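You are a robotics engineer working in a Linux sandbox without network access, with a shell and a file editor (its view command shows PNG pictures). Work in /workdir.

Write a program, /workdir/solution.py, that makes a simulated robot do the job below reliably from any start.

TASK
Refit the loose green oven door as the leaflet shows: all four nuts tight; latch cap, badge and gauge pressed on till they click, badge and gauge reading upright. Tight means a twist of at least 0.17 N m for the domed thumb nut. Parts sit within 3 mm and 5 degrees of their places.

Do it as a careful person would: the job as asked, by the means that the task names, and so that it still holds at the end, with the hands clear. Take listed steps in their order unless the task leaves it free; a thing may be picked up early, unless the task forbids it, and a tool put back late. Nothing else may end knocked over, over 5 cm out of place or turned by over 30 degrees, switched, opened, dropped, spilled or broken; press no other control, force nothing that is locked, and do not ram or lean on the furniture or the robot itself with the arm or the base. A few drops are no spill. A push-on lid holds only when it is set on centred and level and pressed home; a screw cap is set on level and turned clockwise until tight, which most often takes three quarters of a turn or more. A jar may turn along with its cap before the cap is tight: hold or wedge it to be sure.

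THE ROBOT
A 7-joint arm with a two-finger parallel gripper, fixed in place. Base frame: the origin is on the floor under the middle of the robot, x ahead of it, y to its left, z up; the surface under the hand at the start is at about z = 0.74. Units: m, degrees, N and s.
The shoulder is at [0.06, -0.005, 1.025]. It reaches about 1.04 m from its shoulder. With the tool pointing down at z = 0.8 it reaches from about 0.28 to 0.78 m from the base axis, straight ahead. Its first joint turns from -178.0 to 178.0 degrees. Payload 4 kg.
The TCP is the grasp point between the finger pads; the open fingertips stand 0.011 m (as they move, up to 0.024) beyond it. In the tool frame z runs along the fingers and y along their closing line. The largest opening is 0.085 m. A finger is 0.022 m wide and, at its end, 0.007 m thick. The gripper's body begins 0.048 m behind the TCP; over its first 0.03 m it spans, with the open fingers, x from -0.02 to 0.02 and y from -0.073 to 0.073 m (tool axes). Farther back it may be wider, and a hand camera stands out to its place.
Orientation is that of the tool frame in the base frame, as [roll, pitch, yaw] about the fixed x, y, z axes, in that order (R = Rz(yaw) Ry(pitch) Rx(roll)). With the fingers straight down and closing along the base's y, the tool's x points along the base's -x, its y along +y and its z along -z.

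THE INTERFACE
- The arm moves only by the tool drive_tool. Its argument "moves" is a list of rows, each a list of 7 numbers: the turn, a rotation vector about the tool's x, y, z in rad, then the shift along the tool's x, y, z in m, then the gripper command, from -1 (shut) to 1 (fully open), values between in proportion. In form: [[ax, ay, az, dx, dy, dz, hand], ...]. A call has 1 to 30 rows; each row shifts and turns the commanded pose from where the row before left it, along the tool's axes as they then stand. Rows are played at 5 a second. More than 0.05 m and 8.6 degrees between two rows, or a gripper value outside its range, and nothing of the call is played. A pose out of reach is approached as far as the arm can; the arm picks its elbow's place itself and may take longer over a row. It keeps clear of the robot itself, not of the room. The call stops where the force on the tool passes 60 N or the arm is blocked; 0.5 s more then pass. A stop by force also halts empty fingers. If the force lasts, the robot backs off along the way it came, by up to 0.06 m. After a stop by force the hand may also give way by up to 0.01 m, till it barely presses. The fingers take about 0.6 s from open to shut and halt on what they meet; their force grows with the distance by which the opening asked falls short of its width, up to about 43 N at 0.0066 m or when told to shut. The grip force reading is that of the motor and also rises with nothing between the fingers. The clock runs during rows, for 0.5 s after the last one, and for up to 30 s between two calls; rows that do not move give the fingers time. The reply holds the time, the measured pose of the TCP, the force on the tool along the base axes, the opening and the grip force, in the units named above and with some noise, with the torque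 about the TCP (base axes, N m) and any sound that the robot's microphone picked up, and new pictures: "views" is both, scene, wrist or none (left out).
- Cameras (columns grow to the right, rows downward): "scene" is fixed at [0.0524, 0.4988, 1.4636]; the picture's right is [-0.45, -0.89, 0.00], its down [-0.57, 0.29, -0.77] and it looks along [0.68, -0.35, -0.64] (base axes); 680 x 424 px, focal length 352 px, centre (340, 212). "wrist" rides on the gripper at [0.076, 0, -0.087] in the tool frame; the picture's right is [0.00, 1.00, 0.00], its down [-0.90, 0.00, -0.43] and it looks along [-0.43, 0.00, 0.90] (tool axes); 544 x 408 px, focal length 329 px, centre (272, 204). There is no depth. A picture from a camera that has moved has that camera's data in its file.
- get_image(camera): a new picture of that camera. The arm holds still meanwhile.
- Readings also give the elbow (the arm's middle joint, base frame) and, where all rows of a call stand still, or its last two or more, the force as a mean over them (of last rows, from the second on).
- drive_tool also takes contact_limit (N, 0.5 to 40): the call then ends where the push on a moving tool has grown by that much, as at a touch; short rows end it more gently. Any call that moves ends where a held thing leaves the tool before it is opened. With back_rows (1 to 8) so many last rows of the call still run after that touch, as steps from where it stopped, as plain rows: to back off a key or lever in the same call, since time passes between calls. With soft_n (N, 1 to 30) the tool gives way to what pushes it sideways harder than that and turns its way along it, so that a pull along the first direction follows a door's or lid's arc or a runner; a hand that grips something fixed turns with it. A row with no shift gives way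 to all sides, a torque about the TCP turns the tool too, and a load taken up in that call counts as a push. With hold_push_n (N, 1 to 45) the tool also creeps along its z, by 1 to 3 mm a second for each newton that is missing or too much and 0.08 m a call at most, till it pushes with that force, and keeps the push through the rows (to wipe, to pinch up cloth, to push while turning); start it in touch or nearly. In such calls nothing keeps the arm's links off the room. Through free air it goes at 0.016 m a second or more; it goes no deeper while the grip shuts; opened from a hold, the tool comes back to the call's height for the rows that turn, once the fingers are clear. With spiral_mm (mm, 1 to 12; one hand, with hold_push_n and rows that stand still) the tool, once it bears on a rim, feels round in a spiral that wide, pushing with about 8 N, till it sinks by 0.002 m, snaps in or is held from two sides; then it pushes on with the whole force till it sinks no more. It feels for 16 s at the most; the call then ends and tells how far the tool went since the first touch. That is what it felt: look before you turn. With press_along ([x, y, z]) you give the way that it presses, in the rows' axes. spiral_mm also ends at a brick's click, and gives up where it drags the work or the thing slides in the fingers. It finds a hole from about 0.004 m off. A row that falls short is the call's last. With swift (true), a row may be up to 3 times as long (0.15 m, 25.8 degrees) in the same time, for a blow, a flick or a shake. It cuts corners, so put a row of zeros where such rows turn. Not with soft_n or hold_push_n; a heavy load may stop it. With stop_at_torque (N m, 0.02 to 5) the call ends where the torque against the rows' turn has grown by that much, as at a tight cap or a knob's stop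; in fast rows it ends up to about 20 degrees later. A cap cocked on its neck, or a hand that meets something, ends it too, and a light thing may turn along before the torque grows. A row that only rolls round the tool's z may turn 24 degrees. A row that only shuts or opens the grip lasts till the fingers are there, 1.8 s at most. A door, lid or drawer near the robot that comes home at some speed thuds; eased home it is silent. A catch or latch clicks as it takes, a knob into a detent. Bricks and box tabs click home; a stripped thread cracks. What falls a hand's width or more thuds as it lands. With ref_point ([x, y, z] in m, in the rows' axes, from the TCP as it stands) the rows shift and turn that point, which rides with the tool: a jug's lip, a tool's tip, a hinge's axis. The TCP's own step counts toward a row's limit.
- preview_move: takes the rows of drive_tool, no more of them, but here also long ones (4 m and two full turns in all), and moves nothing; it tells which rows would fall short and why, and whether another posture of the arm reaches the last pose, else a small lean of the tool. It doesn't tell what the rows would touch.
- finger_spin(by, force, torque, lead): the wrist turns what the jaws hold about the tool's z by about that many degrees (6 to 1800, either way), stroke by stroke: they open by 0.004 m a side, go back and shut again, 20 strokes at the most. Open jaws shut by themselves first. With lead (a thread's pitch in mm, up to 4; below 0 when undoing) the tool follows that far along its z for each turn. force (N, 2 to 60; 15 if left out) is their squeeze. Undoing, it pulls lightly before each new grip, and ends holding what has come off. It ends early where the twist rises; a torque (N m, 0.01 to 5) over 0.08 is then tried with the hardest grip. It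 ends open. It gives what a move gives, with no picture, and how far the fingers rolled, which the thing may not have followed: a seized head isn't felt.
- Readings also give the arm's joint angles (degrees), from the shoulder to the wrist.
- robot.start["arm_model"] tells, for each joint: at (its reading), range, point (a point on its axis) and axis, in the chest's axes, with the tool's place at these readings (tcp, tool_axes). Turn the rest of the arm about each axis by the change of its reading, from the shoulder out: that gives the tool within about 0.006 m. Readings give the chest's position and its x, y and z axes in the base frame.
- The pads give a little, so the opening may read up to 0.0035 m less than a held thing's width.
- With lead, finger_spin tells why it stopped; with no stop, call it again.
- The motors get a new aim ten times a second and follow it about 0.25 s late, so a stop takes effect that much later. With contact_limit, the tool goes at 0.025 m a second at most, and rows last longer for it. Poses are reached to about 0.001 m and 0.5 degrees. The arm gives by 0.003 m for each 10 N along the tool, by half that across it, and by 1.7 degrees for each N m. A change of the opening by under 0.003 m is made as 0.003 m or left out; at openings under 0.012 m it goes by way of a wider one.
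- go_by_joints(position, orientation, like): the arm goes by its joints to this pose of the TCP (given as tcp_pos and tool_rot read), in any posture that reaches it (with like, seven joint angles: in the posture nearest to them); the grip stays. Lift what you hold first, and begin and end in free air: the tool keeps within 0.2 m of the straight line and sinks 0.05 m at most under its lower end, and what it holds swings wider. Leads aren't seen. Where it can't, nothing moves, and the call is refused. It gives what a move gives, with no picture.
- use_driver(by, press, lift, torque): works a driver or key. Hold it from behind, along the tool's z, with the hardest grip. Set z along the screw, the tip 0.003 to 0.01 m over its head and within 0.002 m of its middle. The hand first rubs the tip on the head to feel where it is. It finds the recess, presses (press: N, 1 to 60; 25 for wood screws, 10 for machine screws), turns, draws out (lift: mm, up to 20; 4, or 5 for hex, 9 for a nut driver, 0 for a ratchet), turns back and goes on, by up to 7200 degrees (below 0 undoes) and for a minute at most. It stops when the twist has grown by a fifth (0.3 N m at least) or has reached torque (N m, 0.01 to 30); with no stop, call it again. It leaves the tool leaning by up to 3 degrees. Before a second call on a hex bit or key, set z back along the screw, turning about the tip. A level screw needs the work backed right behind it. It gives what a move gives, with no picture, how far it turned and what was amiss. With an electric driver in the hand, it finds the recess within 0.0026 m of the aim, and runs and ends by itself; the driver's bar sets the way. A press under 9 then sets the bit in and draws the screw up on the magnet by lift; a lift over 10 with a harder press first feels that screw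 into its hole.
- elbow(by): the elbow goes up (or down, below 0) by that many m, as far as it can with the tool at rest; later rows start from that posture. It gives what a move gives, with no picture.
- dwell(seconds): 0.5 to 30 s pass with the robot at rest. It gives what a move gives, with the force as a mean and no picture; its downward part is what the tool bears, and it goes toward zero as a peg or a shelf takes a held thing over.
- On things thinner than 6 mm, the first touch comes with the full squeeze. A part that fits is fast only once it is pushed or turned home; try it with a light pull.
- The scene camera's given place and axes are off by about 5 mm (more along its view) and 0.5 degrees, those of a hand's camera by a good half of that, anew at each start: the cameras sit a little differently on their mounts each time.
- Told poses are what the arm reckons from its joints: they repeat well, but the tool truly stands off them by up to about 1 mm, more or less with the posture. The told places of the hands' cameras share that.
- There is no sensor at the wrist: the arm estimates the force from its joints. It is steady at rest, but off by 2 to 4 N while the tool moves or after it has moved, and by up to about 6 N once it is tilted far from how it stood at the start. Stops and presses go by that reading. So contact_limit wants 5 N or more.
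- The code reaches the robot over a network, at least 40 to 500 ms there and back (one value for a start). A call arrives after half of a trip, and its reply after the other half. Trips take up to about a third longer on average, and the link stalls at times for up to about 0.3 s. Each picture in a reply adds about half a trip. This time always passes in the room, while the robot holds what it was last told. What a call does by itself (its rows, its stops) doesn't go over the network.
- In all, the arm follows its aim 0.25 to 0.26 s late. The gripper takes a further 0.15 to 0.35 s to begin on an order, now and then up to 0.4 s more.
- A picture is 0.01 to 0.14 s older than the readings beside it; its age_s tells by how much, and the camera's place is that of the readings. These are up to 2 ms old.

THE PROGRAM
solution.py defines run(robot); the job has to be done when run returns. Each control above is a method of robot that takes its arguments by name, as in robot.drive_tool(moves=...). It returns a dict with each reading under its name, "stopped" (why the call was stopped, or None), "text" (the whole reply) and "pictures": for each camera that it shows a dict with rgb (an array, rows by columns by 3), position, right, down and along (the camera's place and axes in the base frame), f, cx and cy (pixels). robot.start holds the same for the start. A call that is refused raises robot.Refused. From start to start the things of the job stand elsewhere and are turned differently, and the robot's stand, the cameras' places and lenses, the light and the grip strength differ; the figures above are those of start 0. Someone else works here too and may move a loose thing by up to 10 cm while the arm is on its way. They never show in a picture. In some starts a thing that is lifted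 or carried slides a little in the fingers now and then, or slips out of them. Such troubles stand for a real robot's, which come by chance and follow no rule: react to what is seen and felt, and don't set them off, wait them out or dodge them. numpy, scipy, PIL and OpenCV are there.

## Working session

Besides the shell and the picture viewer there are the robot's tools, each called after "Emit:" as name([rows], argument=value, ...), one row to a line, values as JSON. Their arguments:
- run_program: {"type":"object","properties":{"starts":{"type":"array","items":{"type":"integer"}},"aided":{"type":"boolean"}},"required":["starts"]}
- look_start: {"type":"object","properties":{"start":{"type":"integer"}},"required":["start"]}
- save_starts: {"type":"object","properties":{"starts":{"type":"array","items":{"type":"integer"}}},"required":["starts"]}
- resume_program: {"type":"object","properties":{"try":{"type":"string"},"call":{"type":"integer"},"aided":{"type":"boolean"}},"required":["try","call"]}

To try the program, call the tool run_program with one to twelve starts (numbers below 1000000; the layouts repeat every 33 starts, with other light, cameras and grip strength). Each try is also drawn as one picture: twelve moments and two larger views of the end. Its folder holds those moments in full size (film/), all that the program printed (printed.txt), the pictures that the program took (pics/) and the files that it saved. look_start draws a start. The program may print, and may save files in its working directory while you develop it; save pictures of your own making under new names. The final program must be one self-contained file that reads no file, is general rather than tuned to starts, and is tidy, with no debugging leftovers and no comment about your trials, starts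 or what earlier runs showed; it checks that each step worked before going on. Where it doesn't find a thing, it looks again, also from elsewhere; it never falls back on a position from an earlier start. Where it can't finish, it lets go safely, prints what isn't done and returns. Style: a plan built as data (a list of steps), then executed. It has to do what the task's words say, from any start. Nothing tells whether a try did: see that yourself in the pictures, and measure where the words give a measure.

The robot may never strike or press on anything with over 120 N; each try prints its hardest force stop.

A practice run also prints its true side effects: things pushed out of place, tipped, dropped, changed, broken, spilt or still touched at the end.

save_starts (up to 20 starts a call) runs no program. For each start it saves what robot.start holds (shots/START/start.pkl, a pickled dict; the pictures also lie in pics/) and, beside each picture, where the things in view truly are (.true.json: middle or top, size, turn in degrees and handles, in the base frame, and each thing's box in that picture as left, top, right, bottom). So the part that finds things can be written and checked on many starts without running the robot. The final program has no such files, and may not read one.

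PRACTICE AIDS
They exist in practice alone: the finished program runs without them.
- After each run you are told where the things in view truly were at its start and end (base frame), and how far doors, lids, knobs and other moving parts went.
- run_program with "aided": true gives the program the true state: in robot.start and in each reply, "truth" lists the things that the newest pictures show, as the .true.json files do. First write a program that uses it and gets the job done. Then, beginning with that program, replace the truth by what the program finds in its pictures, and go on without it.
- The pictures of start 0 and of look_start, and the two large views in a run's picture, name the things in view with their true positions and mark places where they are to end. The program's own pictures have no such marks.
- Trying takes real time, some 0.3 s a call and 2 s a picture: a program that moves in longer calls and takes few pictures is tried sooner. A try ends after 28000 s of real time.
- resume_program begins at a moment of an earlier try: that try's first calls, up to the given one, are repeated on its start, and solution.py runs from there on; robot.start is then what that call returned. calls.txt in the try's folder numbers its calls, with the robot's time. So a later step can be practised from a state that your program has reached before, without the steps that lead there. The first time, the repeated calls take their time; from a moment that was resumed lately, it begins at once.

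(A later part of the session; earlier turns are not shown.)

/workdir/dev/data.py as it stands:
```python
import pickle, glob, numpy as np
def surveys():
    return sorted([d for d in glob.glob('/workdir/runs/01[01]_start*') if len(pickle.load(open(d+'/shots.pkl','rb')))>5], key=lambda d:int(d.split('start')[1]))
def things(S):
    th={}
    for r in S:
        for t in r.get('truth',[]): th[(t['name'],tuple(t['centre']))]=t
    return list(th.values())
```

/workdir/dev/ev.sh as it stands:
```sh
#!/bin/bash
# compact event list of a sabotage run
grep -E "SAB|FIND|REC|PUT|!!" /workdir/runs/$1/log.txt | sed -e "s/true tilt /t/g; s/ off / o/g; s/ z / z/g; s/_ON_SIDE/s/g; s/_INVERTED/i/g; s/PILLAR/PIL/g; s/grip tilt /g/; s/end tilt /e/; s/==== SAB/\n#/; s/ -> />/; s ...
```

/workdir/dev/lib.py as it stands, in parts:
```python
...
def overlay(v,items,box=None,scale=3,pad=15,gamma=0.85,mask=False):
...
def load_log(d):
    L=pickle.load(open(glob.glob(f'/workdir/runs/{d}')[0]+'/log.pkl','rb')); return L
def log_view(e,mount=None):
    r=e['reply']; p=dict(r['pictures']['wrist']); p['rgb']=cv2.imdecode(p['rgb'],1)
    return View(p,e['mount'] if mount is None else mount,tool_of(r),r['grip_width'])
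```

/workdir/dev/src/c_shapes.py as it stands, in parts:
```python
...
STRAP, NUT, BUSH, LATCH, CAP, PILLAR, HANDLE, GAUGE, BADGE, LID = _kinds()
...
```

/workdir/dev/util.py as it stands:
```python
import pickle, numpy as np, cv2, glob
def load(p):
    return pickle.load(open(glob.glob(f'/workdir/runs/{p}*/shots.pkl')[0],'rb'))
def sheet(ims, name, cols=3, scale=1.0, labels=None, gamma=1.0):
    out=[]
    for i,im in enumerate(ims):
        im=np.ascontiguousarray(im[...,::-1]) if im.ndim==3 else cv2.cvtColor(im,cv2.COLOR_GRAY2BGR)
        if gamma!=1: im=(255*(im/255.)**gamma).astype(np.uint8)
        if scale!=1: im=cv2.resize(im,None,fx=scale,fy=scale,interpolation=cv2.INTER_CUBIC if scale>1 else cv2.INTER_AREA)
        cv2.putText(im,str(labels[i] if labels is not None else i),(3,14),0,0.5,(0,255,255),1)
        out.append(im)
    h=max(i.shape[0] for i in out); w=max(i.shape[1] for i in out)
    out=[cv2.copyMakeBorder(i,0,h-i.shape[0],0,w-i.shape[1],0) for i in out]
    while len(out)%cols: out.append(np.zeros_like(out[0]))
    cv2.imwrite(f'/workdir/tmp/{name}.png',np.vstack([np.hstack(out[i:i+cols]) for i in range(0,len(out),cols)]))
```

Emit:
run_program(starts=[331,332,333,336,338,344,346,347,350,351,354,355], aided=true)

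```text
start 331: the program ran to its end; ended at 1110 s after 343 calls; force stops 0; side effects: none; picture: runs/028_start331/film.png
truly, at the start (base frame, m): hinge strap middle [0.408, -0.333, 0.751], turned 126.0 degrees; hinge strap middle [0.605, -0.298, 0.751], turned 17.0 degrees; handle pillar middle [0.344, 0.278, 0.753], turned -140.0 degrees; handle pillar middle [0.293, 0.268, 0.753], turned 150.0 degrees; handle bar middle [0.549, 0.226, 0.745], turned -171.0 degrees; latch bush middle [0.292, 0.223, 0.744], turned -121.0 degrees; latch bar middle [0.526, 0.283, 0.757], turned 0.0 degrees; domed thumb nut middle [0.3, -0.123, 0.749], turned -50.0 degrees; domed thumb nut middle [0.319, -0.392, 0.749], turned -14.0 degrees; domed thumb nut middle [0.491, -0.268, 0.749], turned -9.0 degrees; domed thumb nut middle [0.632, -0.406, 0.749], turned 69.0 degrees; latch cap middle [0.415, 0.293, 0.747], turned -110.0 degrees; name badge middle [0.708, 0.289, 0.745], turned 109.0 degrees; heat gauge middle [0.291, 0.006, 0.749], turned -60.0 degrees
truly, at the end (base frame, m): hinge strap middle [0.408, -0.333, 0.751], turned 126.0 degrees; hinge strap middle [0.55, -0.184, 0.785], turned -90.0 degrees; handle pillar middle [0.344, 0.278, 0.753], turned -140.0 degrees; handle pillar middle [0.293, 0.268, 0.753], turned 150.0 degrees; handle bar middle [0.546, 0.222, 0.745], turned -172.0 degrees; latch bush middle [0.415, 0.065, 0.778], turned -170.0 degrees; latch bar middle [0.602, 0.262, 0.763], turned -152.0 degrees; domed thumb nut middle [0.3, -0.123, 0.749], turned -50.0 degrees; domed thumb nut middle [0.319, -0.392, 0.749], turned -14.0 degrees; domed thumb nut middle [0.491, -0.268, 0.749], turned -9.0 degrees; domed thumb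 nut middle [0.632, -0.406, 0.749], turned 69.0 degrees; latch cap middle [0.415, 0.293, 0.747], turned -110.0 degrees; name badge middle [0.39, -0.055, 0.779], turned -90.0 degrees; heat gauge middle [0.545, -0.055, 0.783], turned -90.0 degrees; loose oven door middle [0.475, -0.03, 0.78], turned -90.0 degrees; leaflet middle [0.735, -0.02, 0.873], turned -89.0 degrees
latch bar: the arm was stopped on its way: stopped in row 12: the held thing left the tool; the commanded pose is now the measured one
latch bar: no latch bar is to be had
latch bar: no latch bar is to be had
latch bar: no latch bar is to be had
FAILED 5 drop gave up on the latch bar

start 332: the program ran to its end; ended at 538 s after 203 calls; force stops 0; side effects: none; picture: runs/028_start332/film.png
truly, at the start (base frame, m): hinge strap middle [0.551, -0.193, 0.751], turned -16.0 degrees; hinge strap middle [0.433, -0.258, 0.751], turned 80.0 degrees; handle pillar middle [0.688, 0.421, 0.753], turned -38.0 degrees; handle pillar middle [0.387, 0.349, 0.753], turned -175.0 degrees; handle bar middle [0.621, 0.319, 0.745], turned 8.0 degrees; latch bush middle [0.33, 0.328, 0.744], turned 80.0 degrees; latch bar middle [0.335, 0.434, 0.757], turned 11.0 degrees; domed thumb nut middle [0.31, 0.077, 0.749], turned 174.0 degrees; domed thumb nut middle [0.373, -0.173, 0.749], turned -126.0 degrees; domed thumb nut middle [0.52, -0.312, 0.749], turned -145.0 degrees; domed thumb nut middle [0.297, -0.126, 0.749], turned 17.0 degrees; latch cap middle [0.291, 0.253, 0.747], turned 19.0 degrees; name badge middle [0.523, 0.398, 0.745], turned 17.0 degrees; heat gauge middle [0.445, 0.469, 0.749], turned -102.0 degrees
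truly, at the end (base frame, m): hinge strap middle [0.55, -0.084, 0.785], turned -90.0 degrees; hinge strap middle [0.433, -0.258, 0.751], turned 80.0 degrees; handle pillar middle [0.688, 0.421, 0.753], turned -38.0 degrees; handle pillar middle [0.387, 0.349, 0.753], turned -175.0 degrees; handle bar middle [0.621, 0.319, 0.745], turned 8.0 degrees; latch bush middle [0.415, 0.165, 0.778], turned 20.0 degrees; latch bar middle [0.415, 0.218, 0.799], turned -90.0 degrees; domed thumb nut middle [0.31, 0.077, 0.749], turned 174.0 degrees; domed thumb nut middle [0.373, -0.173, 0.749], turned -126.0 degrees; domed thumb nut middle [0.52, -0.312, 0.749], turned -145.0 degrees; domed thumb nut middle [0.297, -0.126, 0.749], turned 17.0 degrees; latch cap middle [0.291, 0.253, 0.747], turned 19.0 degrees; name badge middle [0.39, 0.045, 0.779], turned -90.0 degrees; heat gauge middle [0.545, 0.045, 0.783], turned -90.0 degrees; loose oven door middle [0.475, 0.07, 0.78], turned -90.0 degrees; leaflet middle [0.74, 0.069, 0.873], turned -90.0 degrees
latch bush: the arm was stopped on its way: stopped in row 6: the held thing left the tool; the commanded pose is now the measured one

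start 333: the program ran to its end; ended at 3110 s after 1000 calls; force stops 0; side effects: none; picture: runs/028_start333/film.png
truly, at the start (base frame, m): hinge strap middle [0.721, 0.207, 0.751], turned -127.0 degrees; hinge strap middle [0.668, 0.046, 0.751], turned 36.0 degrees; handle pillar middle [0.151, 0.423, 0.753], turned -155.0 degrees; handle pillar middle [0.375, 0.745, 0.753], turned 140.0 degrees; handle bar middle [0.261, 0.503, 0.745], turned 36.0 degrees; latch bush middle [0.043, 0.46, 0.744], turned 100.0 degrees; latch bar middle [0.244, 0.555, 0.757], turned 41.0 degrees; domed thumb nut middle [0.465, 0.039, 0.749], turned -45.0 degrees; domed thumb nut middle [0.592, 0.065, 0.749], turned 86.0 degrees; domed thumb nut middle [0.258, 0.224, 0.749], turned -164.0 degrees; domed thumb nut middle [0.601, 0.145, 0.749], turned -158.0 degrees; latch cap middle [0.12, 0.504, 0.747], turned -23.0 degrees; name badge middle [0.188, 0.626, 0.745], turned 87.0 degrees; heat gauge middle [0.119, 0.37, 0.749], turned 177.0 degrees; loose oven door middle [0.428, 0.315, 0.78], turned -45.0 degrees; leaflet middle [0.56, 0.552, 0.873], turned -43.0 degrees
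truly, at the end (base frame, m): hinge strap middle [0.711, 0.278, 0.751], turned -137.0 degrees; hinge strap middle [0.59, 0.258, 0.785], turned -45.0 degrees; handle pillar middle [0.151, 0.423, 0.753], turned -155.0 degrees; handle pillar middle [0.375, 0.745, 0.753], turned 140.0 degrees; handle bar middle [0.261, 0.503, 0.745], turned 36.0 degrees; latch bush middle [0.318, 0.34, 0.778], turned 63.0 degrees; latch bar middle [0.591, -0.077, 0.748], turned 64.0 degrees; domed thumb nut middle [0.465, 0.039, 0.749], turned -45.0 degrees; domed thumb nut middle [0.592, 0.065, 0.749], turned 86.0 degrees; domed thumb nut middle [0.258, 0.224, 0.749], turned -164.0 degrees; domed thumb nut middle [0.601, 0.145, 0.749], turned -158.0 degrees; latch cap middle [0.12, 0.504, 0.747], turned -23.0 degrees; name badge middle [0.385, 0.237, 0.779], turned -45.0 degrees; heat gauge middle [0.553, -0.036, 0.749], turned 178.0 degrees; loose oven door middle [0.428, 0.315, 0.78], turned -45.0 degrees; leaflet middle [0.56, 0.552, 0.873], turned -43.0 degrees
latch bar: no latch bar is to be had
latch bar: no latch bar is to be had
latch bar: no latch bar is to be had
latch bar: no latch bar is to be had
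FAILED 5 drop gave up on the latch bar
heat gauge: no gauge is to be had
heat gauge: no gauge is to be had
heat gauge: no gauge is to be had
heat gauge: no gauge is to be had
FAILED 12 side gave up on the heat gauge

start 336: the program ran to its end; ended at 3412 s after 1099 calls; force stops 0; side effects: none; picture: runs/028_start336/film.png
truly, at the start (base frame, m): hinge strap middle [0.571, 0.193, 0.751], turned -144.0 degrees; hinge strap middle [0.721, 0.211, 0.751], turned -126.0 degrees; handle pillar middle [0.067, 0.533, 0.753], turned -73.0 degrees; handle pillar middle [0.135, 0.433, 0.753], turned 153.0 degrees; handle bar middle [0.205, 0.509, 0.745], turned -128.0 degrees; latch bush middle [0.15, 0.684, 0.744], turned 26.0 degrees; latch bar middle [0.215, 0.632, 0.757], turned 46.0 degrees; domed thumb nut middle [0.553, -0.041, 0.749], turned 164.0 degrees; domed thumb nut middle [0.665, 0.248, 0.749], turned -108.0 degrees; domed thumb nut middle [0.529, 0.034, 0.749], turned 151.0 degrees; domed thumb nut middle [0.571, 0.089, 0.749], turned 21.0 degrees; latch cap middle [0.291, 0.207, 0.747], turned -167.0 degrees; name badge middle [0.298, 0.717, 0.745], turned -41.0 degrees; heat gauge middle [0.249, 0.816, 0.749], turned -100.0 degrees; loose oven door middle [0.393, 0.35, 0.78], turned -45.0 degrees; leaflet middle [0.601, 0.504, 0.873], turned -46.0 degrees
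truly, at the end (base frame, m): hinge strap middle [0.571, 0.193, 0.751], turned -144.0 degrees; hinge strap middle [0.553, 0.294, 0.785], turned -45.0 degrees; handle pillar middle [0.067, 0.533, 0.753], turned -73.0 degrees; handle pillar middle [0.135, 0.433, 0.753], turned 153.0 degrees; handle bar middle [0.205, 0.509, 0.745], turned -128.0 degrees; latch bush middle [0.284, 0.375, 0.778], turned -6.0 degrees; latch bar middle [0.157, 0.663, 0.748], turned -119.0 degrees; domed thumb nut middle [0.553, -0.041, 0.749], turned 164.0 degrees; domed thumb nut middle [0.665, 0.248, 0.749], turned -108.0 degrees; domed thumb nut middle [0.483, 0.104, 0.749], turned 147.0 degrees; domed thumb nut middle [0.571, 0.089, 0.749], turned 21.0 degrees; latch cap middle [0.291, 0.207, 0.747], turned -167.0 degrees; name badge middle [0.35, 0.272, 0.779], turned -45.0 degrees; heat gauge middle [0.46, 0.382, 0.783], turned -45.0 degrees; loose oven door middle [0.393, 0.35, 0.78], turned -45.0 degrees; leaflet middle [0.601, 0.504, 0.873], turned -46.0 degrees
latch bar: no latch bar is to be had
latch bar: no latch bar is to be had
latch bar: no latch bar is to be had
latch bar: no latch bar is to be had
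FAILED 5 drop gave up on the latch bar

start 338: the program ran to its end; ended at 2729 s after 862 calls; force stops 0; side effects: none; picture: runs/028_start338/film.png
truly, at the start (base frame, m): hinge strap middle [0.33, -0.236, 0.751], turned -43.0 degrees; hinge strap middle [0.446, -0.245, 0.751], turned 89.0 degrees; handle pillar middle [0.297, 0.129, 0.753], turned 177.0 degrees; handle pillar middle [0.408, 0.363, 0.753], turned -59.0 degrees; handle bar middle [0.48, 0.312, 0.745], turned -10.0 degrees; latch bush middle [0.309, 0.235, 0.744], turned -160.0 degrees; latch bar middle [0.536, 0.359, 0.757], turned -1.0 degrees; domed thumb nut middle [0.731, -0.243, 0.749], turned 159.0 degrees; domed thumb nut middle [0.644, -0.281, 0.749], turned -27.0 degrees; domed thumb nut middle [0.6, -0.162, 0.749], turned 162.0 degrees; domed thumb nut middle [0.31, -0.001, 0.749], turned 146.0 degrees; latch cap middle [0.346, 0.455, 0.747], turned 2.0 degrees; name badge middle [0.646, 0.443, 0.745], turned 159.0 degrees; heat gauge middle [0.329, 0.375, 0.749], turned 106.0 degrees; loose oven door middle [0.475, 0.07, 0.78], turned -90.0 degrees; leaflet middle [0.743, 0.119, 0.873], turned -90.0 degrees
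truly, at the end (base frame, m): hinge strap middle [0.55, -0.083, 0.785], turned -90.0 degrees; hinge strap middle [0.446, -0.245, 0.751], turned 89.0 degrees; handle pillar middle [0.297, 0.129, 0.753], turned 177.0 degrees; handle pillar middle [0.408, 0.363, 0.753], turned -59.0 degrees; handle bar middle [0.48, 0.312, 0.745], turned -10.0 degrees; latch bush middle [0.416, 0.165, 0.778], turned -130.0 degrees; latch bar middle [0.426, 0.474, 0.748], turned 52.0 degrees; domed thumb nut middle [0.731, -0.243, 0.749], turned 159.0 degrees; domed thumb nut middle [0.644, -0.281, 0.749], turned -27.0 degrees; domed thumb nut middle [0.6, -0.162, 0.749], turned 162.0 degrees; domed thumb nut middle [0.31, -0.001, 0.749], turned 146.0 degrees; latch cap middle [0.346, 0.455, 0.747], turned 2.0 degrees; name badge middle [0.39, 0.045, 0.779], turned -90.0 degrees; heat gauge middle [0.552, 0.346, 0.762], turned 24.0 degrees; loose oven door middle [0.475, 0.07, 0.78], turned -90.0 degrees; leaflet middle [0.743, 0.119, 0.873], turned -90.0 degrees
latch bar: no latch bar is to be had
latch bar: no latch bar is to be had
latch bar: the arm was stopped on its way: stopped in row 5: the held thing left the tool; the commanded pose is now the measured one
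latch bar: the arm was stopped on its way: stopped in row 6: the held thing left the tool; the commanded pose is now the measured one
FAILED 5 drop gave up on the latch bar
heat gauge: no gauge is to be had
heat gauge: no gauge is to be had
heat gauge: no gauge is to be had
heat gauge: no gauge is to be had
FAILED 12 side gave up on the heat gauge
name badge: the arm was stopped on its way: stopped in row 5: the held thing left the tool; the commanded pose is now the measured one

start 344: the program ran to its end; ended at 850 s after 255 calls; force stops 0; side effects: od latch on the floor; picture: runs/028_start344/film.png
truly, at the start (base frame, m): hinge strap middle [0.62, -0.231, 0.751], turned -125.0 degrees; hinge strap middle [0.347, -0.178, 0.751], turned -176.0 degrees; handle pillar middle [0.507, 0.511, 0.753], turned 33.0 degrees; handle pillar middle [0.321, 0.458, 0.753], turned 77.0 degrees; handle bar middle [0.516, 0.303, 0.745], turned -5.0 degrees; latch bush middle [0.393, 0.315, 0.744], turned 168.0 degrees; latch bar middle [0.549, 0.392, 0.757], turned -8.0 degrees; domed thumb nut middle [0.346, -0.246, 0.749], turned 65.0 degrees; domed thumb nut middle [0.514, -0.265, 0.749], turned 81.0 degrees; domed thumb nut middle [0.297, -0.236, 0.749], turned 120.0 degrees; domed thumb nut middle [0.302, 0.065, 0.749], turned -122.0 degrees; latch cap middle [0.662, 0.441, 0.747], turned 63.0 degrees; name badge middle [0.408, 0.389, 0.745], turned 41.0 degrees; heat gauge middle [0.581, 0.461, 0.749], turned 172.0 degrees
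truly, at the end (base frame, m): hinge strap middle [0.55, -0.084, 0.785], turned -90.0 degrees; hinge strap middle [0.347, -0.178, 0.751], turned -176.0 degrees; handle pillar middle [0.507, 0.511, 0.753], turned 33.0 degrees; handle pillar middle [0.321, 0.458, 0.753], turned 77.0 degrees; handle bar middle [0.516, 0.303, 0.745], turned -5.0 degrees; latch bush middle [0.416, 0.165, 0.778], turned -169.0 degrees; domed thumb nut middle [0.346, -0.246, 0.749], turned 65.0 degrees; domed thumb nut middle [0.514, -0.265, 0.749], turned 81.0 degrees; domed thumb nut middle [0.297, -0.236, 0.749], turned 120.0 degrees; domed thumb nut middle [0.302, 0.065, 0.749], turned -122.0 degrees; latch cap middle [0.662, 0.441, 0.747], turned 63.0 degrees; name badge middle [0.39, 0.045, 0.779], turned -90.0 degrees; heat gauge middle [0.545, 0.045, 0.783], turned -90.0 degrees; loose oven door middle [0.475, 0.07, 0.78], turned -90.0 degrees; leaflet middle [0.73, 0.089, 0.873], turned -89.0 degrees
latch bar: no latch bar is to be had
latch bar: no latch bar is to be had
latch bar: no latch bar is to be had
latch bar: no latch bar is to be had
FAILED 5 drop gave up on the latch bar

start 346: the program ran to its end; ended at 936 s after 269 calls; force stops 0; side effects: od gauge on the floor; picture: runs/028_start346/film.png
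truly, at the start (base frame, m): hinge strap middle [0.516, -0.157, 0.751], turned 2.0 degrees; hinge strap middle [0.748, -0.192, 0.751], turned 11.0 degrees; handle pillar middle [0.359, 0.324, 0.753], turned -92.0 degrees; handle pillar middle [0.352, 0.228, 0.753], turned -172.0 degrees; handle bar middle [0.56, 0.386, 0.745], turned -9.0 degrees; latch bush middle [0.414, 0.365, 0.744], turned 107.0 degrees; latch bar middle [0.526, 0.505, 0.757], turned -127.0 degrees; domed thumb nut middle [0.606, -0.275, 0.749], turned -99.0 degrees; domed thumb nut middle [0.382, -0.302, 0.749], turned 100.0 degrees; domed thumb nut middle [0.511, -0.224, 0.749], turned 95.0 degrees; domed thumb nut middle [0.388, -0.111, 0.749], turned 57.0 degrees; latch cap middle [0.635, 0.458, 0.747], turned -18.0 degrees; name badge middle [0.746, 0.443, 0.745], turned -105.0 degrees; heat gauge middle [0.426, 0.46, 0.749], turned 160.0 degrees; loose oven door middle [0.525, 0.12, 0.78], turned -90.0 degrees
truly, at the end (base frame, m): hinge strap middle [0.516, -0.157, 0.751], turned 2.0 degrees; hinge strap middle [0.6, -0.033, 0.785], turned -90.0 degrees; handle pillar middle [0.359, 0.324, 0.753], turned -92.0 degrees; handle pillar middle [0.352, 0.228, 0.753], turned -172.0 degrees; handle bar middle [0.56, 0.386, 0.745], turned -9.0 degrees; latch bush middle [0.465, 0.215, 0.778], turned 75.0 degrees; latch bar middle [0.675, 0.289, 0.758], turned -90.0 degrees; domed thumb nut middle [0.606, -0.275, 0.749], turned -99.0 degrees; domed thumb nut middle [0.382, -0.302, 0.749], turned 100.0 degrees; domed thumb nut middle [0.511, -0.224, 0.749], turned 95.0 degrees; domed thumb nut middle [0.388, -0.111, 0.749], turned 57.0 degrees; name badge middle [0.44, 0.095, 0.779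], turned -90.0 degrees; loose oven door middle [0.525, 0.12, 0.78], turned -90.0 degrees; leaflet middle [0.787, 0.093, 0.873], turned -89.0 degrees
latch bar: no latch bar is to be had
latch bar: no latch bar is to be had
latch bar: no latch bar is to be had
latch bar: no latch bar is to be had
FAILED 5 drop gave up on the latch bar
heat gauge: no gauge is to be had
heat gauge: no gauge is to be had
heat gauge: no gauge is to be had
heat gauge: no gauge is to be had
FAILED 12 drop gave up on the heat gauge
name badge: the arm was stopped on its way: stopped in row 5: the held thing left the tool; the commanded pose is now the measured one

start 347: the program ran to its end; ended at 819 s after 243 calls; force stops 0; side effects: none; picture: runs/028_start347/film.png
truly, at the start (base frame, m): hinge strap middle [0.615, -0.2, 0.751], turned -1.0 degrees; hinge strap middle [0.593, -0.272, 0.751], turned 165.0 degrees; handle pillar middle [0.406, 0.369, 0.753], turned -36.0 degrees; handle pillar middle [0.354, 0.389, 0.753], turned 143.0 degrees; handle bar middle [0.56, 0.333, 0.745], turned -6.0 degrees; latch bush middle [0.425, 0.417, 0.744], turned 69.0 degrees; latch bar middle [0.756, 0.403, 0.757], turned -55.0 degrees; domed thumb nut middle [0.455, -0.278, 0.749], turned -99.0 degrees; domed thumb nut middle [0.358, -0.109, 0.749], turned 3.0 degrees; domed thumb nut middle [0.361, 0.067, 0.749], turned -97.0 degrees; domed thumb nut middle [0.358, -0.047, 0.749], turned 171.0 degrees; latch cap middle [0.34, 0.486, 0.747], turned 58.0 degrees; name badge middle [0.52, 0.43, 0.745], turned -116.0 degrees; heat gauge middle [0.437, 0.316, 0.749], turned 85.0 degrees; loose oven door middle [0.525, 0.07, 0.78], turned -90.0 degrees; model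 hotplate lid middle [0.43, -0.36, 0.746], turned -88.0 degrees
truly, at the end (base frame, m): hinge strap middle [0.615, -0.2, 0.751], turned -1.0 degrees; hinge strap middle [0.601, -0.084, 0.785], turned -90.0 degrees; handle pillar middle [0.406, 0.369, 0.753], turned -36.0 degrees; handle pillar middle [0.354, 0.389, 0.753], turned 143.0 degrees; handle bar middle [0.56, 0.333, 0.745], turned -6.0 degrees; latch bar middle [0.465, 0.219, 0.799], turned -90.0 degrees; domed thumb nut middle [0.455, -0.278, 0.749], turned -99.0 degrees; domed thumb nut middle [0.358, -0.109, 0.749], turned 3.0 degrees; domed thumb nut middle [0.361, 0.067, 0.749], turned -97.0 degrees; domed thumb nut middle [0.358, -0.047, 0.749], turned 171.0 degrees; latch cap middle [0.34, 0.486, 0.747], turned 58.0 degrees; name badge middle [0.44, 0.045, 0.779], turned -89.0 degrees; heat gauge middle [0.39, 0.469, 0.749], turned 53.0 degrees; loose oven door middle [0.525, 0.07, 0.78], turned -90.0 degrees; leaflet middle [0.79, 0.089, 0.873], turned -92.0 degrees
heat gauge: no gauge is to be had
heat gauge: no gauge is to be had
heat gauge: no gauge is to be had
heat gauge: no gauge is to be had
FAILED 12 drop gave up on the heat gauge

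start 350: the program ran to its end; ended at 2812 s after 944 calls; force stops 0; side effects: none; picture: runs/028_start350/film.png
truly, at the start (base frame, m): hinge strap middle [0.531, -0.325, 0.751], turned -14.0 degrees; hinge strap middle [0.544, -0.395, 0.751], turned -2.0 degrees; handle pillar middle [0.51, 0.336, 0.753], turned -94.0 degrees; handle pillar middle [0.576, 0.328, 0.753], turned -57.0 degrees; handle bar middle [0.553, 0.167, 0.745], turned -1.0 degrees; latch bush middle [0.384, 0.171, 0.744], turned 83.0 degrees; latch bar middle [0.519, 0.212, 0.757], turned -3.0 degrees; domed thumb nut middle [0.302, -0.272, 0.749], turned 18.0 degrees; domed thumb nut middle [0.334, -0.37, 0.749], turned 32.0 degrees; latch cap middle [0.315, 0.179, 0.747], turned 22.0 degrees; name badge middle [0.653, 0.306, 0.745], turned 53.0 degrees; heat gauge middle [0.337, 0.321, 0.749], turned 67.0 degrees; loose oven door middle [0.475, -0.08, 0.78], turned -90.0 degrees
truly, at the end (base frame, m): hinge strap middle [0.531, -0.325, 0.751], turned -14.0 degrees; hinge strap middle [0.549, -0.232, 0.785], turned -90.0 degrees; handle pillar middle [0.51, 0.336, 0.753], turned -94.0 degrees; handle pillar middle [0.576, 0.328, 0.753], turned -57.0 degrees; handle bar middle [0.553, 0.167, 0.745], turned -1.0 degrees; latch bush middle [0.413, 0.016, 0.778], turned 27.0 degrees; latch bar middle [0.438, 0.241, 0.748], turned -168.0 degrees; domed thumb nut middle [0.302, -0.272, 0.749], turned 18.0 degrees; domed thumb nut middle [0.333, -0.37, 0.749], turned 32.0 degrees; latch cap middle [0.315, 0.179, 0.747], turned 22.0 degrees; name badge middle [0.388, -0.104, 0.779], turned -89.0 degrees; heat gauge middle [0.336, -0.452, 0.762], turned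 78.0 degrees; loose oven door middle [0.473, -0.079, 0.78], turned -90.0 degrees; leaflet middle [0.736, -0.008, 0.873], turned -90.0 degrees
latch bar: no latch bar is to be had
latch bar: no latch bar is to be had
latch bar: no latch bar is to be had
latch bar: no latch bar is to be had
FAILED 5 drop gave up on the latch bar
heat gauge: the arm falls short of a pose
heat gauge: no gauge is to be had
heat gauge: no gauge is to be had
heat gauge: no gauge is to be had
FAILED 12 side gave up on the heat gauge

start 351: the program ran to its end; ended at 904 s after 277 calls; force stops 0; side effects: od badge on the floor; picture: runs/028_start351/film.png
truly, at the start (base frame, m): hinge strap middle [0.544, -0.18, 0.751], turned 0.0 degrees; hinge strap middle [0.558, -0.274, 0.751], turned 11.0 degrees; handle pillar middle [0.284, 0.235, 0.753], turned -154.0 degrees; handle pillar middle [0.306, 0.359, 0.753], turned 113.0 degrees; handle bar middle [0.414, 0.422, 0.745], turned -144.0 degrees; latch bush middle [0.312, 0.133, 0.744], turned -80.0 degrees; latch bar middle [0.607, 0.393, 0.757], turned 3.0 degrees; domed thumb nut middle [0.571, -0.339, 0.749], turned 76.0 degrees; domed thumb nut middle [0.311, -0.026, 0.749], turned -178.0 degrees; domed thumb nut middle [0.403, -0.298, 0.749], turned 91.0 degrees; domed thumb nut middle [0.365, -0.217, 0.749], turned 135.0 degrees; latch cap middle [0.645, 0.335, 0.747], turned 24.0 degrees; name badge middle [0.627, 0.45, 0.745], turned 0.0 degrees; heat gauge middle [0.503, 0.312, 0.749], turned -142.0 degrees; loose oven door middle [0.475, 0.07, 0.78], turned -90.0 degrees; leaflet middle [0.733, 0.065, 0.873], turned -91.0 degrees
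truly, at the end (base frame, m): hinge strap middle [0.55, -0.084, 0.785], turned -90.0 degrees; hinge strap middle [0.558, -0.274, 0.751], turned 11.0 degrees; handle pillar middle [0.284, 0.235, 0.753], turned -154.0 degrees; handle pillar middle [0.306, 0.359, 0.753], turned 113.0 degrees; handle bar middle [0.414, 0.422, 0.745], turned -144.0 degrees; latch bar middle [0.416, 0.219, 0.799], turned -90.0 degrees; domed thumb nut middle [0.571, -0.339, 0.749], turned 76.0 degrees; domed thumb nut middle [0.311, -0.026, 0.749], turned -178.0 degrees; domed thumb nut middle [0.403, -0.298, 0.749], turned 91.0 degrees; domed thumb nut middle [0.365, -0.217, 0.749], turned 135.0 degrees; latch cap middle [0.645, 0.335, 0.747], turned 24.0 degrees; heat gauge middle [0.545, 0.045, 0.783], turned -90.0 degrees; model wallpaper wall middle [0.608, -0.468, 0.843], turned -90.0 degrees; model tile panel middle [0.571, -0.465, 0.81], turned -90.0 degrees; model hotplate lid middle [0.45, -0.36, 0.746], turned -87.0 degrees; slotted panel stand middle [0.592, -0.466, 0.752], turned -90.0 degrees
name badge: the arm was stopped on its way: stopped in row 5: the held thing left the tool; the commanded pose is now the measured one
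name badge: no badge is to be had
name badge: no badge is to be had
name badge: no badge is to be had
FAILED 13 inv gave up on the name badge

start 354: the program ran to its end; ended at 575 s after 203 calls; force stops 0; side effects: none; picture: runs/028_start354/film.png
truly, at the start (base frame, m): hinge strap middle [0.551, -0.27, 0.751], turned 95.0 degrees; hinge strap middle [0.405, -0.325, 0.751], turned -180.0 degrees; handle pillar middle [0.412, 0.445, 0.753], turned -107.0 degrees; handle pillar middle [0.597, 0.423, 0.753], turned -80.0 degrees; handle bar middle [0.351, 0.399, 0.745], turned -94.0 degrees; latch bush middle [0.308, 0.294, 0.744], turned 176.0 degrees; latch bar middle [0.623, 0.293, 0.757], turned -16.0 degrees; domed thumb nut middle [0.493, -0.224, 0.749], turned -114.0 degrees; domed thumb nut middle [0.344, -0.263, 0.749], turned 161.0 degrees; domed thumb nut middle [0.3, -0.187, 0.749], turned 25.0 degrees; domed thumb nut middle [0.288, -0.055, 0.749], turned 151.0 degrees; latch cap middle [0.303, 0.1, 0.747], turned 12.0 degrees; name badge middle [0.429, 0.277, 0.745], turned -178.0 degrees; heat gauge middle [0.495, 0.358, 0.749], turned -168.0 degrees; loose oven door middle [0.475, 0.02, 0.78], turned -90.0 degrees; leaflet middle [0.725, 0.032, 0.873], turned -89.0 degrees
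truly, at the end (base frame, m): hinge strap middle [0.551, -0.27, 0.751], turned 95.0 degrees; hinge strap middle [0.551, -0.133, 0.785], turned -90.0 degrees; handle pillar middle [0.412, 0.445, 0.753], turned -107.0 degrees; handle pillar middle [0.597, 0.423, 0.753], turned -80.0 degrees; handle bar middle [0.351, 0.399, 0.745], turned -94.0 degrees; latch bar middle [0.415, 0.168, 0.799], turned -90.0 degrees; domed thumb nut middle [0.493, -0.224, 0.749], turned -114.0 degrees; domed thumb nut middle [0.344, -0.263, 0.749], turned 161.0 degrees; domed thumb nut middle [0.3, -0.187, 0.749], turned 25.0 degrees; domed thumb nut middle [0.288, -0.055, 0.749], turned 151.0 degrees; latch cap middle [0.303, 0.1, 0.747], turned 12.0 degrees; name badge middle [0.39, -0.005, 0.779], turned -90.0 degrees; heat gauge middle [0.545, -0.005, 0.783], turned -90.0 degrees; loose oven door middle [0.475, 0.02, 0.78], turned -90.0 degrees; leaflet middle [0.725, 0.032, 0.873], turned -89.0 degrees

start 355: the program ran to its end; ended at 2929 s after 943 calls; force stops 0; side effects: none; picture: runs/028_start355/film.png
truly, at the start (base frame, m): hinge strap middle [0.654, 0.254, 0.751], turned 38.0 degrees; hinge strap middle [0.75, 0.246, 0.751], turned 35.0 degrees; handle pillar middle [0.166, 0.41, 0.753], turned 99.0 degrees; handle pillar middle [0.273, 0.294, 0.753], turned 62.0 degrees; handle bar middle [0.402, 0.693, 0.745], turned -141.0 degrees; latch bush middle [0.092, 0.462, 0.744], turned 71.0 degrees; latch bar middle [0.241, 0.625, 0.757], turned 58.0 degrees; domed thumb nut middle [0.37, 0.198, 0.749], turned -6.0 degrees; domed thumb nut middle [0.634, 0.093, 0.749], turned -3.0 degrees; domed thumb nut middle [0.617, 0.037, 0.749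], turned -123.0 degrees; domed thumb nut middle [0.529, 0.081, 0.749], turned 163.0 degrees; latch cap middle [0.03, 0.553, 0.747], turned -112.0 degrees; name badge middle [0.326, 0.81, 0.745], turned -57.0 degrees; heat gauge middle [0.149, 0.619, 0.749], turned -48.0 degrees; loose oven door middle [0.428, 0.385, 0.78], turned -45.0 degrees; model hotplate lid middle [0.665, 0.014, 0.746], turned -43.0 degrees
truly, at the end (base frame, m): hinge strap middle [0.654, 0.254, 0.751], turned 38.0 degrees; hinge strap middle [0.589, 0.33, 0.785], turned -45.0 degrees; handle pillar middle [0.166, 0.41, 0.753], turned 99.0 degrees; handle pillar middle [0.273, 0.294, 0.753], turned 62.0 degrees; handle bar middle [0.402, 0.693, 0.745], turned -141.0 degrees; latch bush middle [0.318, 0.411, 0.778], turned 45.0 degrees; latch bar middle [0.084, 0.502, 0.748], turned -71.0 degrees; domed thumb nut middle [0.37, 0.198, 0.749], turned -6.0 degrees; domed thumb nut middle [0.634, 0.093, 0.749], turned -3.0 degrees; domed thumb nut middle [0.617, 0.037, 0.749], turned -123.0 degrees; domed thumb nut middle [0.529, 0.081, 0.749], turned 163.0 degrees; latch cap middle [0.03, 0.553, 0.747], turned -112.0 degrees; name badge middle [0.386, 0.308, 0.779], turned -45.0 degrees; heat gauge middle [0.495, 0.417, 0.783], turned -46.0 degrees; loose oven door middle [0.428, 0.385, 0.78], turned -45.0 degrees; leaflet middle [0.634, 0.547, 0.873], turned -44.0 degrees
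latch bar: no latch bar is to be had
latch bar: no latch bar is to be had
latch bar: no latch bar is to be had
latch bar: no latch bar is to be had
FAILED 5 drop gave up on the latch bar
```

```bash
cd /workdir/dev; for s in 331 333 336 338; do echo "--- $s"; ./ev.sh 028_start$s | cut -c1-900; done
```

```text
--- 331
|# 0 drop|*|F STRAP np.float640.99 np.True_ t0 z34 o0.7|REC 4 STRAP>STRAP 1.48 t0 z34 o0.8|REC 1 STRAP>STRAP 1.70 t0 z34 o1.2|REC 1 STRAP>STRAP 1.88 t0 z34 o1.0
# 4 None
# 5 drop|*|F LATCH_ON_LEFT np.float641.11 np.False_ t87 z-1 o13.7|REC 4 LATCH_ON_LEFT>LATCH_ON_LEFT 1.42 t87 z-1 o13.0|PUT LATCH_ON_LEFT>LATCH g0 e55 table|REC 4 LATCH>LATCH_ON_LEFT 1.38 t87 z-1 o21.9|PUT LATCH_ON_LEFT>LATCH g0 e55 table|REC 4 LATCH>LATCH_ON_LEFT 1.55 t87 z-1 o12.8|PUT LATCH_ON_LEFT>LATCH g0 e55 table|REC 4 LATCH>LATCH_ON_LEFT 1.49 t87 z-1 o13.5|PUT LATCH_ON_LEFT>LATCH g0 e55 table|REC 4 LATCH>LATCH_ON_LEFT 0.95 t87 z-1 o15.3|PUT LATCH_ON_LEFT>LATCH g0 e55 table|REC 4 LATCH>LATCH_ON_LEFT 1.64 t87 z-1 o13.5|!! latch bar: the arm was stopped on its way: stopped in row 12: the held thing left the t|F LATCH_ON_LEFT np.float640.85 np.False_ t10 z0 o170.2|REC 4 LATCH_ON_LEFT>LATCH_ON_LEFT 0.53 t10 z0 o170.4|F LATCH_ON_LEFT np.float640.84 np.False_ t10 z0 o214.7|REC 4 LATCH_ON_LEFT>LATCH 0.44 t10 z0 o211.5|F |SURV STRAP np.float641.38 np.False_ t0 z0 o0.4 LATCH_ON_RIGHT np.floa
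# 12 drop|SAB trouble the arm falls short of a pose|PUT GAUGE>GAUGE g10 e10 table|REC 4 GAUGE>GAUGE 2.81 t0 z0 o0.9|REC 1 GAUGE>GAUGE 2.70 t0 z0 o1.2|REC 1 GAUGE>GAUGE 3.18 t0 z0 o1.2
# 13 inv|PUT BADGE>BADGEi g20 e85 table|*|F BADGEi np.float641.45 np.False_ None|REC 4 BADGEi>BADGEi 2.00 None|PUT BADGEi>BADGE g15 e90 table|REC 4 BADGE>BADGE 3.62 t0 z0 o0.6|REC 1 BADGE>BADGE 3.69 t0 z0 o0.5|REC 1 BADGE>BADGE 3.72 t0 z0 o0.2|
--- 333
|# 0 drop|REC 1 STRAP>STRAP 0.24 t0 z0 o62.1|SAB no grip|REC 1 STRAP>STRAP 0.20 t0 z0 o70.4|F STRAP np.float641.38 np.False_ t0 z0 o1.0
# 4 None
# 5 drop|*|F LATCH_ON_LEFT np.float640.98 np.False_ t87 z-1 o13.7|REC 4 LATCH_ON_LEFT>LATCH_ON_LEFT 1.76 t87 z-1 o13.1|PUT LATCH_ON_LEFT>LATCH g0 e55 table|REC 4 LATCH>LATCH 0.86 t87 z-1 o21.1|REC 1 LATCH>LATCH 1.11 t87 z-1 o46.6|REC 1 LATCH>LATCH 0.99 t87 z-1 o10.8|F LATCH_ON_LEFT np.float641.0 np.False_ t87 z-1 o13.4|REC 4 LATCH_ON_LEFT>LATCH_ON_LEFT 1.95 t87 z-1 o12.9|PUT LATCH_ON_LEFT>LATCH g0 e55 table|REC 4 LATCH>LATCH_ON_RIGHT 1.14 t87 z-1 o13.2|PUT LATCH_ON_RIGHT>LATCH g0 e55 table|REC 4 LATCH>LATCH 0.58 t87 z-1 o59.0|F LATCH_ON_LEFT np.float641.01 np.False_ t87 z-1 o12.7|REC 4 LATCH_ON_LEFT>LATCH_ON_LEFT 1.65 t87 z-1 o13.0|PUT LATCH_ON_LEFT>LATCH g0 e55 table|REC 4 LATCH>LATCH_ON_RIGHT 1.39 t87 z-1 o12.7|PUT LATCH_ON_RIGHT>LATCH g0 e55 table|REC 4 LATCH>LATCH_ON_LEFT 1.20 t87 z-1 o6.2|PUT LATCH_ON_LEFT>LATCH g0 e55 table|REC 4 LATCH>LATCH_ON_LEFT 2.03 t87 z-1 o13.5|PUT LATCH_ON_
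# 12 side|PUT GAUGE>GAUGEs g35 e55 table|*|F GAUGEs np.float640.93 np.False_ t90 z-9 o0.3|REC 4 GAUGEs>GAUGEs 2.26 t90 z-9 o0.6|PUT GAUGEs>GAUGE g20 e45 table|REC 4 GAUGE>GAUGE 2.83 t0 z0 o0.0|REC 1 GAUGE>GAUGE 0.11 t0 z0 o5.5|F GAUGEi np.float641.15 np.False_ t0 z0 o1.9|REC 4 GAUGEi>GAUGE 3.57 t0 z0 o0.3|REC 1 GAUGE>GAUGE 0.16 t0 z0 o5.1|F GAUGEi np.float641.17 np.False_ t0 z0 o1.3|REC 4 GAUGEi>GAUGE 4.43 t0 z0 o0.2|REC 1 GAUGE>GAUGE 0.19 t0 z0 o5.8|F GAUGEi np.float641.16 np.False_ t0 z0 o1.5|REC 4 GAUGEi>GAUGE 4.67 t0 z0 o0.1|REC 1 GAUGE>GAUGE 0.19 t0 z0 o5.0|F |SURV LATCH np.float640.7 np.True_ t87 z-1 o572.9 GAUGEs np.float640.74 np.False_ t0 z0 o16|REC 4 GAUGEs>GAUGEs 0.54 t0 z0 o168.4|F |SURV GAUGEi np.float641.21 np.False_ t0 z0 o1.2|REC 4 GAUGEi>GAUGE 4.25 t0 z0 o0.3|REC 1 GAUGE>GAUGE 0.19 t0 z0 o4.8|F |SURV GAUGEs np.float640.79 np.False_ t0 z0 o805.5|REC 4 GAUGEs>GAUGEs 0.53 t
# 13 drop|*|F BADGE np.float641.18 np.False_ t0 z0 o0.8|REC 4 BADGE>BADGE 3.54 t0 z0 o0.2|REC 1 BADGE>BADGE 3.96 t0 z0 o0.7|REC 1 BADGE>BADGE 4.20 t0 z0 o0.3|
--- 336
|# 0 drop|*|F STRAP np.float641.35 np.False_ t0 z0 o0.4|REC 4 STRAP>STRAP 2.10 t0 z0 o0.4|REC 1 STRAP>STRAP 2.02 t0 z0 o0.6|REC 1 STRAP>STRAP 2.06 t0 z0 o1.0
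# 4 None
# 5 drop|*|F LATCH_ON_RIGHT np.float641.07 np.False_ t87 z-1 o13.7|REC 4 LATCH_ON_RIGHT>LATCH_ON_RIGHT 1.52 t87 z-1 o13.2|PUT LATCH_ON_RIGHT>LATCH g0 e55 table|REC 4 LATCH>LATCH_ON_RIGHT 1.50 t87 z-1 o14.0|PUT LATCH_ON_RIGHT>LATCH g0 e55 table|REC 4 LATCH>LATCH_ON_RIGHT 1.47 t87 z-1 o12.9|PUT LATCH_ON_RIGHT>LATCH g0 e55 table|REC 4 LATCH>LATCH_ON_RIGHT 1.46 t87 z-1 o12.8|PUT LATCH_ON_RIGHT>LATCH g0 e55 table|REC 4 LATCH>LATCH_ON_RIGHT 1.44 t87 z-1 o12.1|PUT LATCH_ON_RIGHT>LATCH g0 e55 table|REC 4 LATCH>LATCH_ON_RIGHT 1.44 t87 z-1 o12.5|PUT LATCH_ON_RIGHT>LATCH g0 e55 table|REC 4 LATCH>LATCH_ON_RIGHT 1.42 t87 z-1 o12.3|PUT LATCH_ON_RIGHT>LATCH g0 e55 table|REC 4 LATCH>LATCH_ON_RIGHT 1.40 t87 z-1 o12.6|PUT LATCH_ON_RIGHT>LATCH g0 e55 table|REC 4 LATCH>LATCH_ON_RIGHT 1.88 t87 z-1 o13.0|PUT LATCH_ON_RIGHT>LATCH g0 e55 table|REC 4 LATCH>LATCH_ON_RIGHT 1.42 t87 z-1 o12.6|PUT LATCH_ON_RIGHT>LAT
# 12 side|PUT GAUGE>GAUGEs g45 e45 table|*|F GAUGEs np.float640.77 np.False_ t90 z-6 o2.8|REC 4 GAUGEs>GAUGEs 1.59 t90 z-6 o1.1|PUT GAUGEs>GAUGE g10 e55 table|REC 4 GAUGE>GAUGE 2.92 t0 z0 o0.5|REC 1 GAUGE>GAUGE 0.12 t0 z0 o4.2|F GAUGEi np.float641.18 np.False_ t0 z0 o0.6|REC 4 GAUGEi>GAUGE 3.67 t0 z0 o0.8|REC 1 GAUGE>GAUGE 0.15 t0 z0 o4.6|F GAUGEi np.float641.17 np.False_ t0 z0 o0.4|REC 4 GAUGEi>GAUGE 4.63 t0 z0 o0.7|REC 1 GAUGE>GAUGE 0.20 t0 z0 o4.1|F GAUGEi np.float641.18 np.False_ t0 z0 o0.5|REC 4 GAUGEi>GAUGE 4.50 t0 z0 o0.8|REC 1 GAUGE>GAUGE 0.21 t0 z0 o4.3|F GAUGEi np.float641.19 np.False_ t0 z0 o0.4|REC 4 GAUGEi>GAUGE 4.29 t0 z0 o0.8|REC 1 GAUGE>GAUGE 0.18 t0 z0 o5.5|F |SURV STRAP np.float641.35 np.False_ t0 z0 o1.1 LATCH_ON_RIGHT np.float641.26 np.False_ t87|REC 4 GAUGEs>GAUGEs 0.51 t0 z0 o849.4|F |SURV STRAP np.float641.37 np.False_ t0 z0 o1.1 LATCH_ON_RIGHT np.float641.29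 np.Fa
# 13 inv|PUT BADGE>BADGE g10 e10 table|*|F BADGE np.float641.33 np.False_ t0 z0 o0.2|REC 4 BADGE>BADGE 3.41 t0 z0 o0.6|REC 1 BADGE>BADGE 3.83 t0 z0 o0.7|REC 1 BADGE>BADGE 4.11 t0 z0 o0.8|PUT BADGE>BADGE g20 e20 table|REC 4 BADGE>BADGE 3.47 t0 z0 o0.9|REC 1 BADGE>BADGE 3.99 t0 z0 o0.6|REC 1 BADGE>BADGE 4.04 t0 z0 o0.8|PUT BADGE>BADGE g15 e15 table|REC 4 BADGE>BADGE 3.75 t0 z0 o0.4|REC 1 BADGE>BADGE 3.90 t0 z0 o0.4|REC 1 BADGE>BADGE 4.05 t0 z0 o0.6|PUT BADGE>BADGE g15 e15 table|REC 4 BADGE>BADGE 3.38 t0 z0 o0.6|REC 1 BADGE>BADGE 3.91 t0 z0 o0.8|REC 1 BADGE>BADGE 4.04 t0 z0 o0.7|
--- 338
|# 0 drop|*|F STRAP np.float641.47 np.False_ t0 z0 o0.6|REC 4 STRAP>STRAP 1.87 t0 z0 o0.6|REC 1 STRAP>STRAP 2.25 t0 z0 o0.5|REC 1 STRAP>STRAP 2.31 t0 z0 o0.8
# 4 None
# 5 drop|*|F LATCH_ON_LEFT np.float641.34 np.True_ t87 z33 o14.9|REC 4 LATCH_ON_LEFT>LATCH_ON_LEFT 1.49 t87 z33 o14.7|PUT LATCH_ON_LEFT>LATCH g0 e55 table|REC 4 LATCH>LATCH_ON_LEFT 1.53 t87 z-1 o13.3|PUT LATCH_ON_LEFT>LATCH g0 e55 table|REC 4 LATCH>LATCH_ON_LEFT 1.01 t87 z-1 o16.9|PUT LATCH_ON_LEFT>LATCH g0 e55 table|REC 4 LATCH>LATCH_ON_LEFT 1.56 t87 z-1 o14.0|PUT LATCH_ON_LEFT>LATCH g0 e55 table|REC 4 LATCH>LATCH_ON_LEFT 1.02 t87 z-1 o16.1|PUT LATCH_ON_LEFT>LATCH g0 e55 table|REC 4 LATCH>LATCH 0.70 t87 z-1 o16.8|F LATCH_ON_LEFT np.float641.18 np.False_ t87 z-1 o13.6|REC 4 LATCH_ON_LEFT>LATCH_ON_LEFT 1.75 t87 z-1 o13.3|PUT LATCH_ON_LEFT>LATCH g0 e55 table|REC 4 LATCH>LATCH_ON_LEFT 1.05 t87 z-1 o15.4|PUT LATCH_ON_LEFT>LATCH g0 e55 table|REC 4 LATCH>LATCH_ON_LEFT 1.60 t87 z-1 o13.4|PUT LATCH_ON_LEFT>LATCH g0 e55 table|REC 4 LATCH>LATCH_ON_LEFT 0.98 t87 z-1 o16.6|PUT LATCH_ON_LEFT>LATCH g0
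# 12 side|PUT GAUGE>GAUGEs g35 e55 table|*|F |SURV STRAP np.float641.45 np.False_ t0 z0 o1.8 LATCH_ON_RIGHT np.float641.14 np.False_ t87|REC 4 GAUGEs>GAUGEs 0.67 t90 z-4 o299.8|F |SURV STRAP np.float641.42 np.False_ t0 z0 o1.7 LATCH np.float640.87 np.True_ t87 z-1 o362.|REC 4 GAUGEs>GAUGEi 0.57 t90 z-4 o629.3|F |SURV STRAP np.float641.46 np.False_ t0 z0 o1.8 GAUGEs np.float640.78 np.False_ t90 z-4 o27|REC 4 GAUGEs>GAUGEs 0.55 t90 z-4 o271.1|F |!! heat gauge: no gauge is to be had|!! heat gauge: no gauge is to be had|!! heat gauge: no gauge is to be had|!! heat gauge: no gauge is to be had|!! FAILED 12 side gave up on the heat gauge
# 13 inv|PUT BADGE>BADGEi g35 e70 table|*|F BADGEi np.float641.07 np.False_ t168 z0 o2.7|REC 4 BADGEi>BADGEi 0.97 t168 z0 o5.5|PUT BADGEi>BADGE g40 e65 table|REC 4 BADGE>BADGE 3.90 t0 z0 o0.7|REC 1 BADGE>BADGE 4.02 t0 z0 o1.7|REC 1 BADGE>BADGE 4.27 t0 z0 o0.5|!! name badge: the arm was stopped on its way: stopped in row 5: the held thing left the t|F BADGE np.float641.47 np.False_ t0 z0 o0.5|REC 4 BADGE>BADGE 3.92 t0 z0 o0.8|REC 1 BADGE>BADGE 4.04 t0 z0 o1.2|REC 1 BADGE>BADGE 4.06 t0 z0 o2.4|
```

```bash
cd /workdir/dev; grep -n -B14 "REC 1 GAUGE -> GAUGE 0.1[12]" /workdir/runs/028_start333/log.txt /workdir/runs/028_start336/log.txt | sed -e 's/.*log.txt//' | cut -c1-170 | head -36; python - <<'EOF'
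import sys; sys.path.insert(0,'/workdir/dev')
from lib import *
ims=[];lab=[]
for r in ('028_start333','028_start336'):
    L=load_log(r); n=0
    for i,e in enumerate(L):
        if 'rec' in e and e['rec'][0]=='GAUGE' and e['rec'][5]<0.3 and n<2:
            n+=1; v=log_view(e); ims.append(overlay(v,[(GAUGE.shape,e['rec'][3])],box=(0,0,544,408),scale=1,mask=True)); lab.append(f'{r} {i}')
sheet(ims,'a',cols=2,labels=lab)
EOF
```

```text
-1182-  #861 2619s ['travel'] 13{'views': 'wrist'} uvz [353.0, -165.5, 94.1] F [2, 2, -1] w 85.2 J [-6, 43, 6, 85, -10, 60, -29]  
-1183-  #862 2623s ['travel'] 13{'views': 'wrist'} uvz [337.3, -147.3, 94.0] F [2, 2, -2] w 85.2 J [-6, 44, -10, 85, 13, 59, 27]  
-1184-  #863 2626s ['travel'] 13{'views': 'wrist'} uvz [317.7, -158.6, 94.2] F [2, 2, -1] w 85.2 J [-16, 39, -28, 100, 35, 47, 85]  
-1185-     fit recognise 0.51 [-6.1, 1.1, -0.0] [-0.0, -0.0, -0.8]
-1186-     print 0.85 turn -33.5
-1187-     print 0.86 turn -33.5
-1188-     print 0.87 turn -33.5
-1189-     print 0.85 turn -33.5
-1190-     fit recognise 0.20 [1.9, 1.6, -0.0] [0.0, -0.0, 5.8]
-1191-     fit recognise 0.18 [-2.5, 4.1, 0.0] [0.0, -0.0, -2.9]
-1192-   REC 4 GAUGE -> GAUGE 2.83 true tilt 0 z 0 off 0.0
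-1193-  #864 2634s ['travel'] 25{'views': 'wrist'} uvz [337.6, -158.4, 128.3] F [1, 0, 0] w 85.2 J [4, 36, 12, 92, -9, 53, -48]  
-1194-     fit recognise 0.30 [4.4, -3.4, -0.0] [0.0, -0.0, -0.3]
-1195-     print 0.38 turn -142.0
:1196:   REC 1 GAUGE -> GAUGE 0.11 true tilt 0 z 0 off 5.5
--
-1152-  #869 2658s ['travel'] 10{'views': 'wrist'} uvz [342.0, 36.7, 93.9] F [-2, 1, 0] w 85.1 J [0, 55, -35, 69, 40, 65, 92]  
-1153-     fit recognise 0.52 [-4.2, -0.7, -0.0] [0.0, 0.0, -0.4]
-1154-     print 0.86 turn 111.0
-1155-     print 0.84 turn 111.0
-1156-     print 0.88 turn 111.0
-1157-     print 0.84 turn 111.0
-1158-     fit recognise 0.18 [-2.1, -0.6, 0.0] [-0.0, -0.0, -1.7]
-1159-     fit recognise 0.18 [0.1, 1.4, -0.0] [-0.0, 0.0, -0.7]
-1160-   REC 4 GAUGE -> GAUGE 2.92 true tilt 0 z 0 off 0.5
-1161-  #870 2662s ['travel'] elbow{'by': 0.2} uvz [343.0, 37.1, 94.2] F [-3, 0, 0] w 85.1 J [14, 50, -5, 69, 13, 58, 108]  {'out of reach, approached as far as the arm c
-1162-  #871 2669s ['travel'] 30 uvz [357.6, 32.6, 157.2] F [-2, 0, 0] w 85.1 J [27, 53, 38, 58, -30, 78, -84]  
-1163-  #872 2670s ['travel'] 3{'views': 'wrist'} uvz [358.8, 31.3, 128.5] F [-4, -1, 0] w 85.1 J [28, 54, 39, 61, -32, 74, -82]  
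-1164-     fit recognise 0.33 [2.6, -3.0, -0.0] [-0.0, 0.0, -0.1]
-1165-     print 0.37 turn -144.5
:1166:   REC 1 GAUGE -> GAUGE 0.12 true tilt 0 z 0 off 4.2
```

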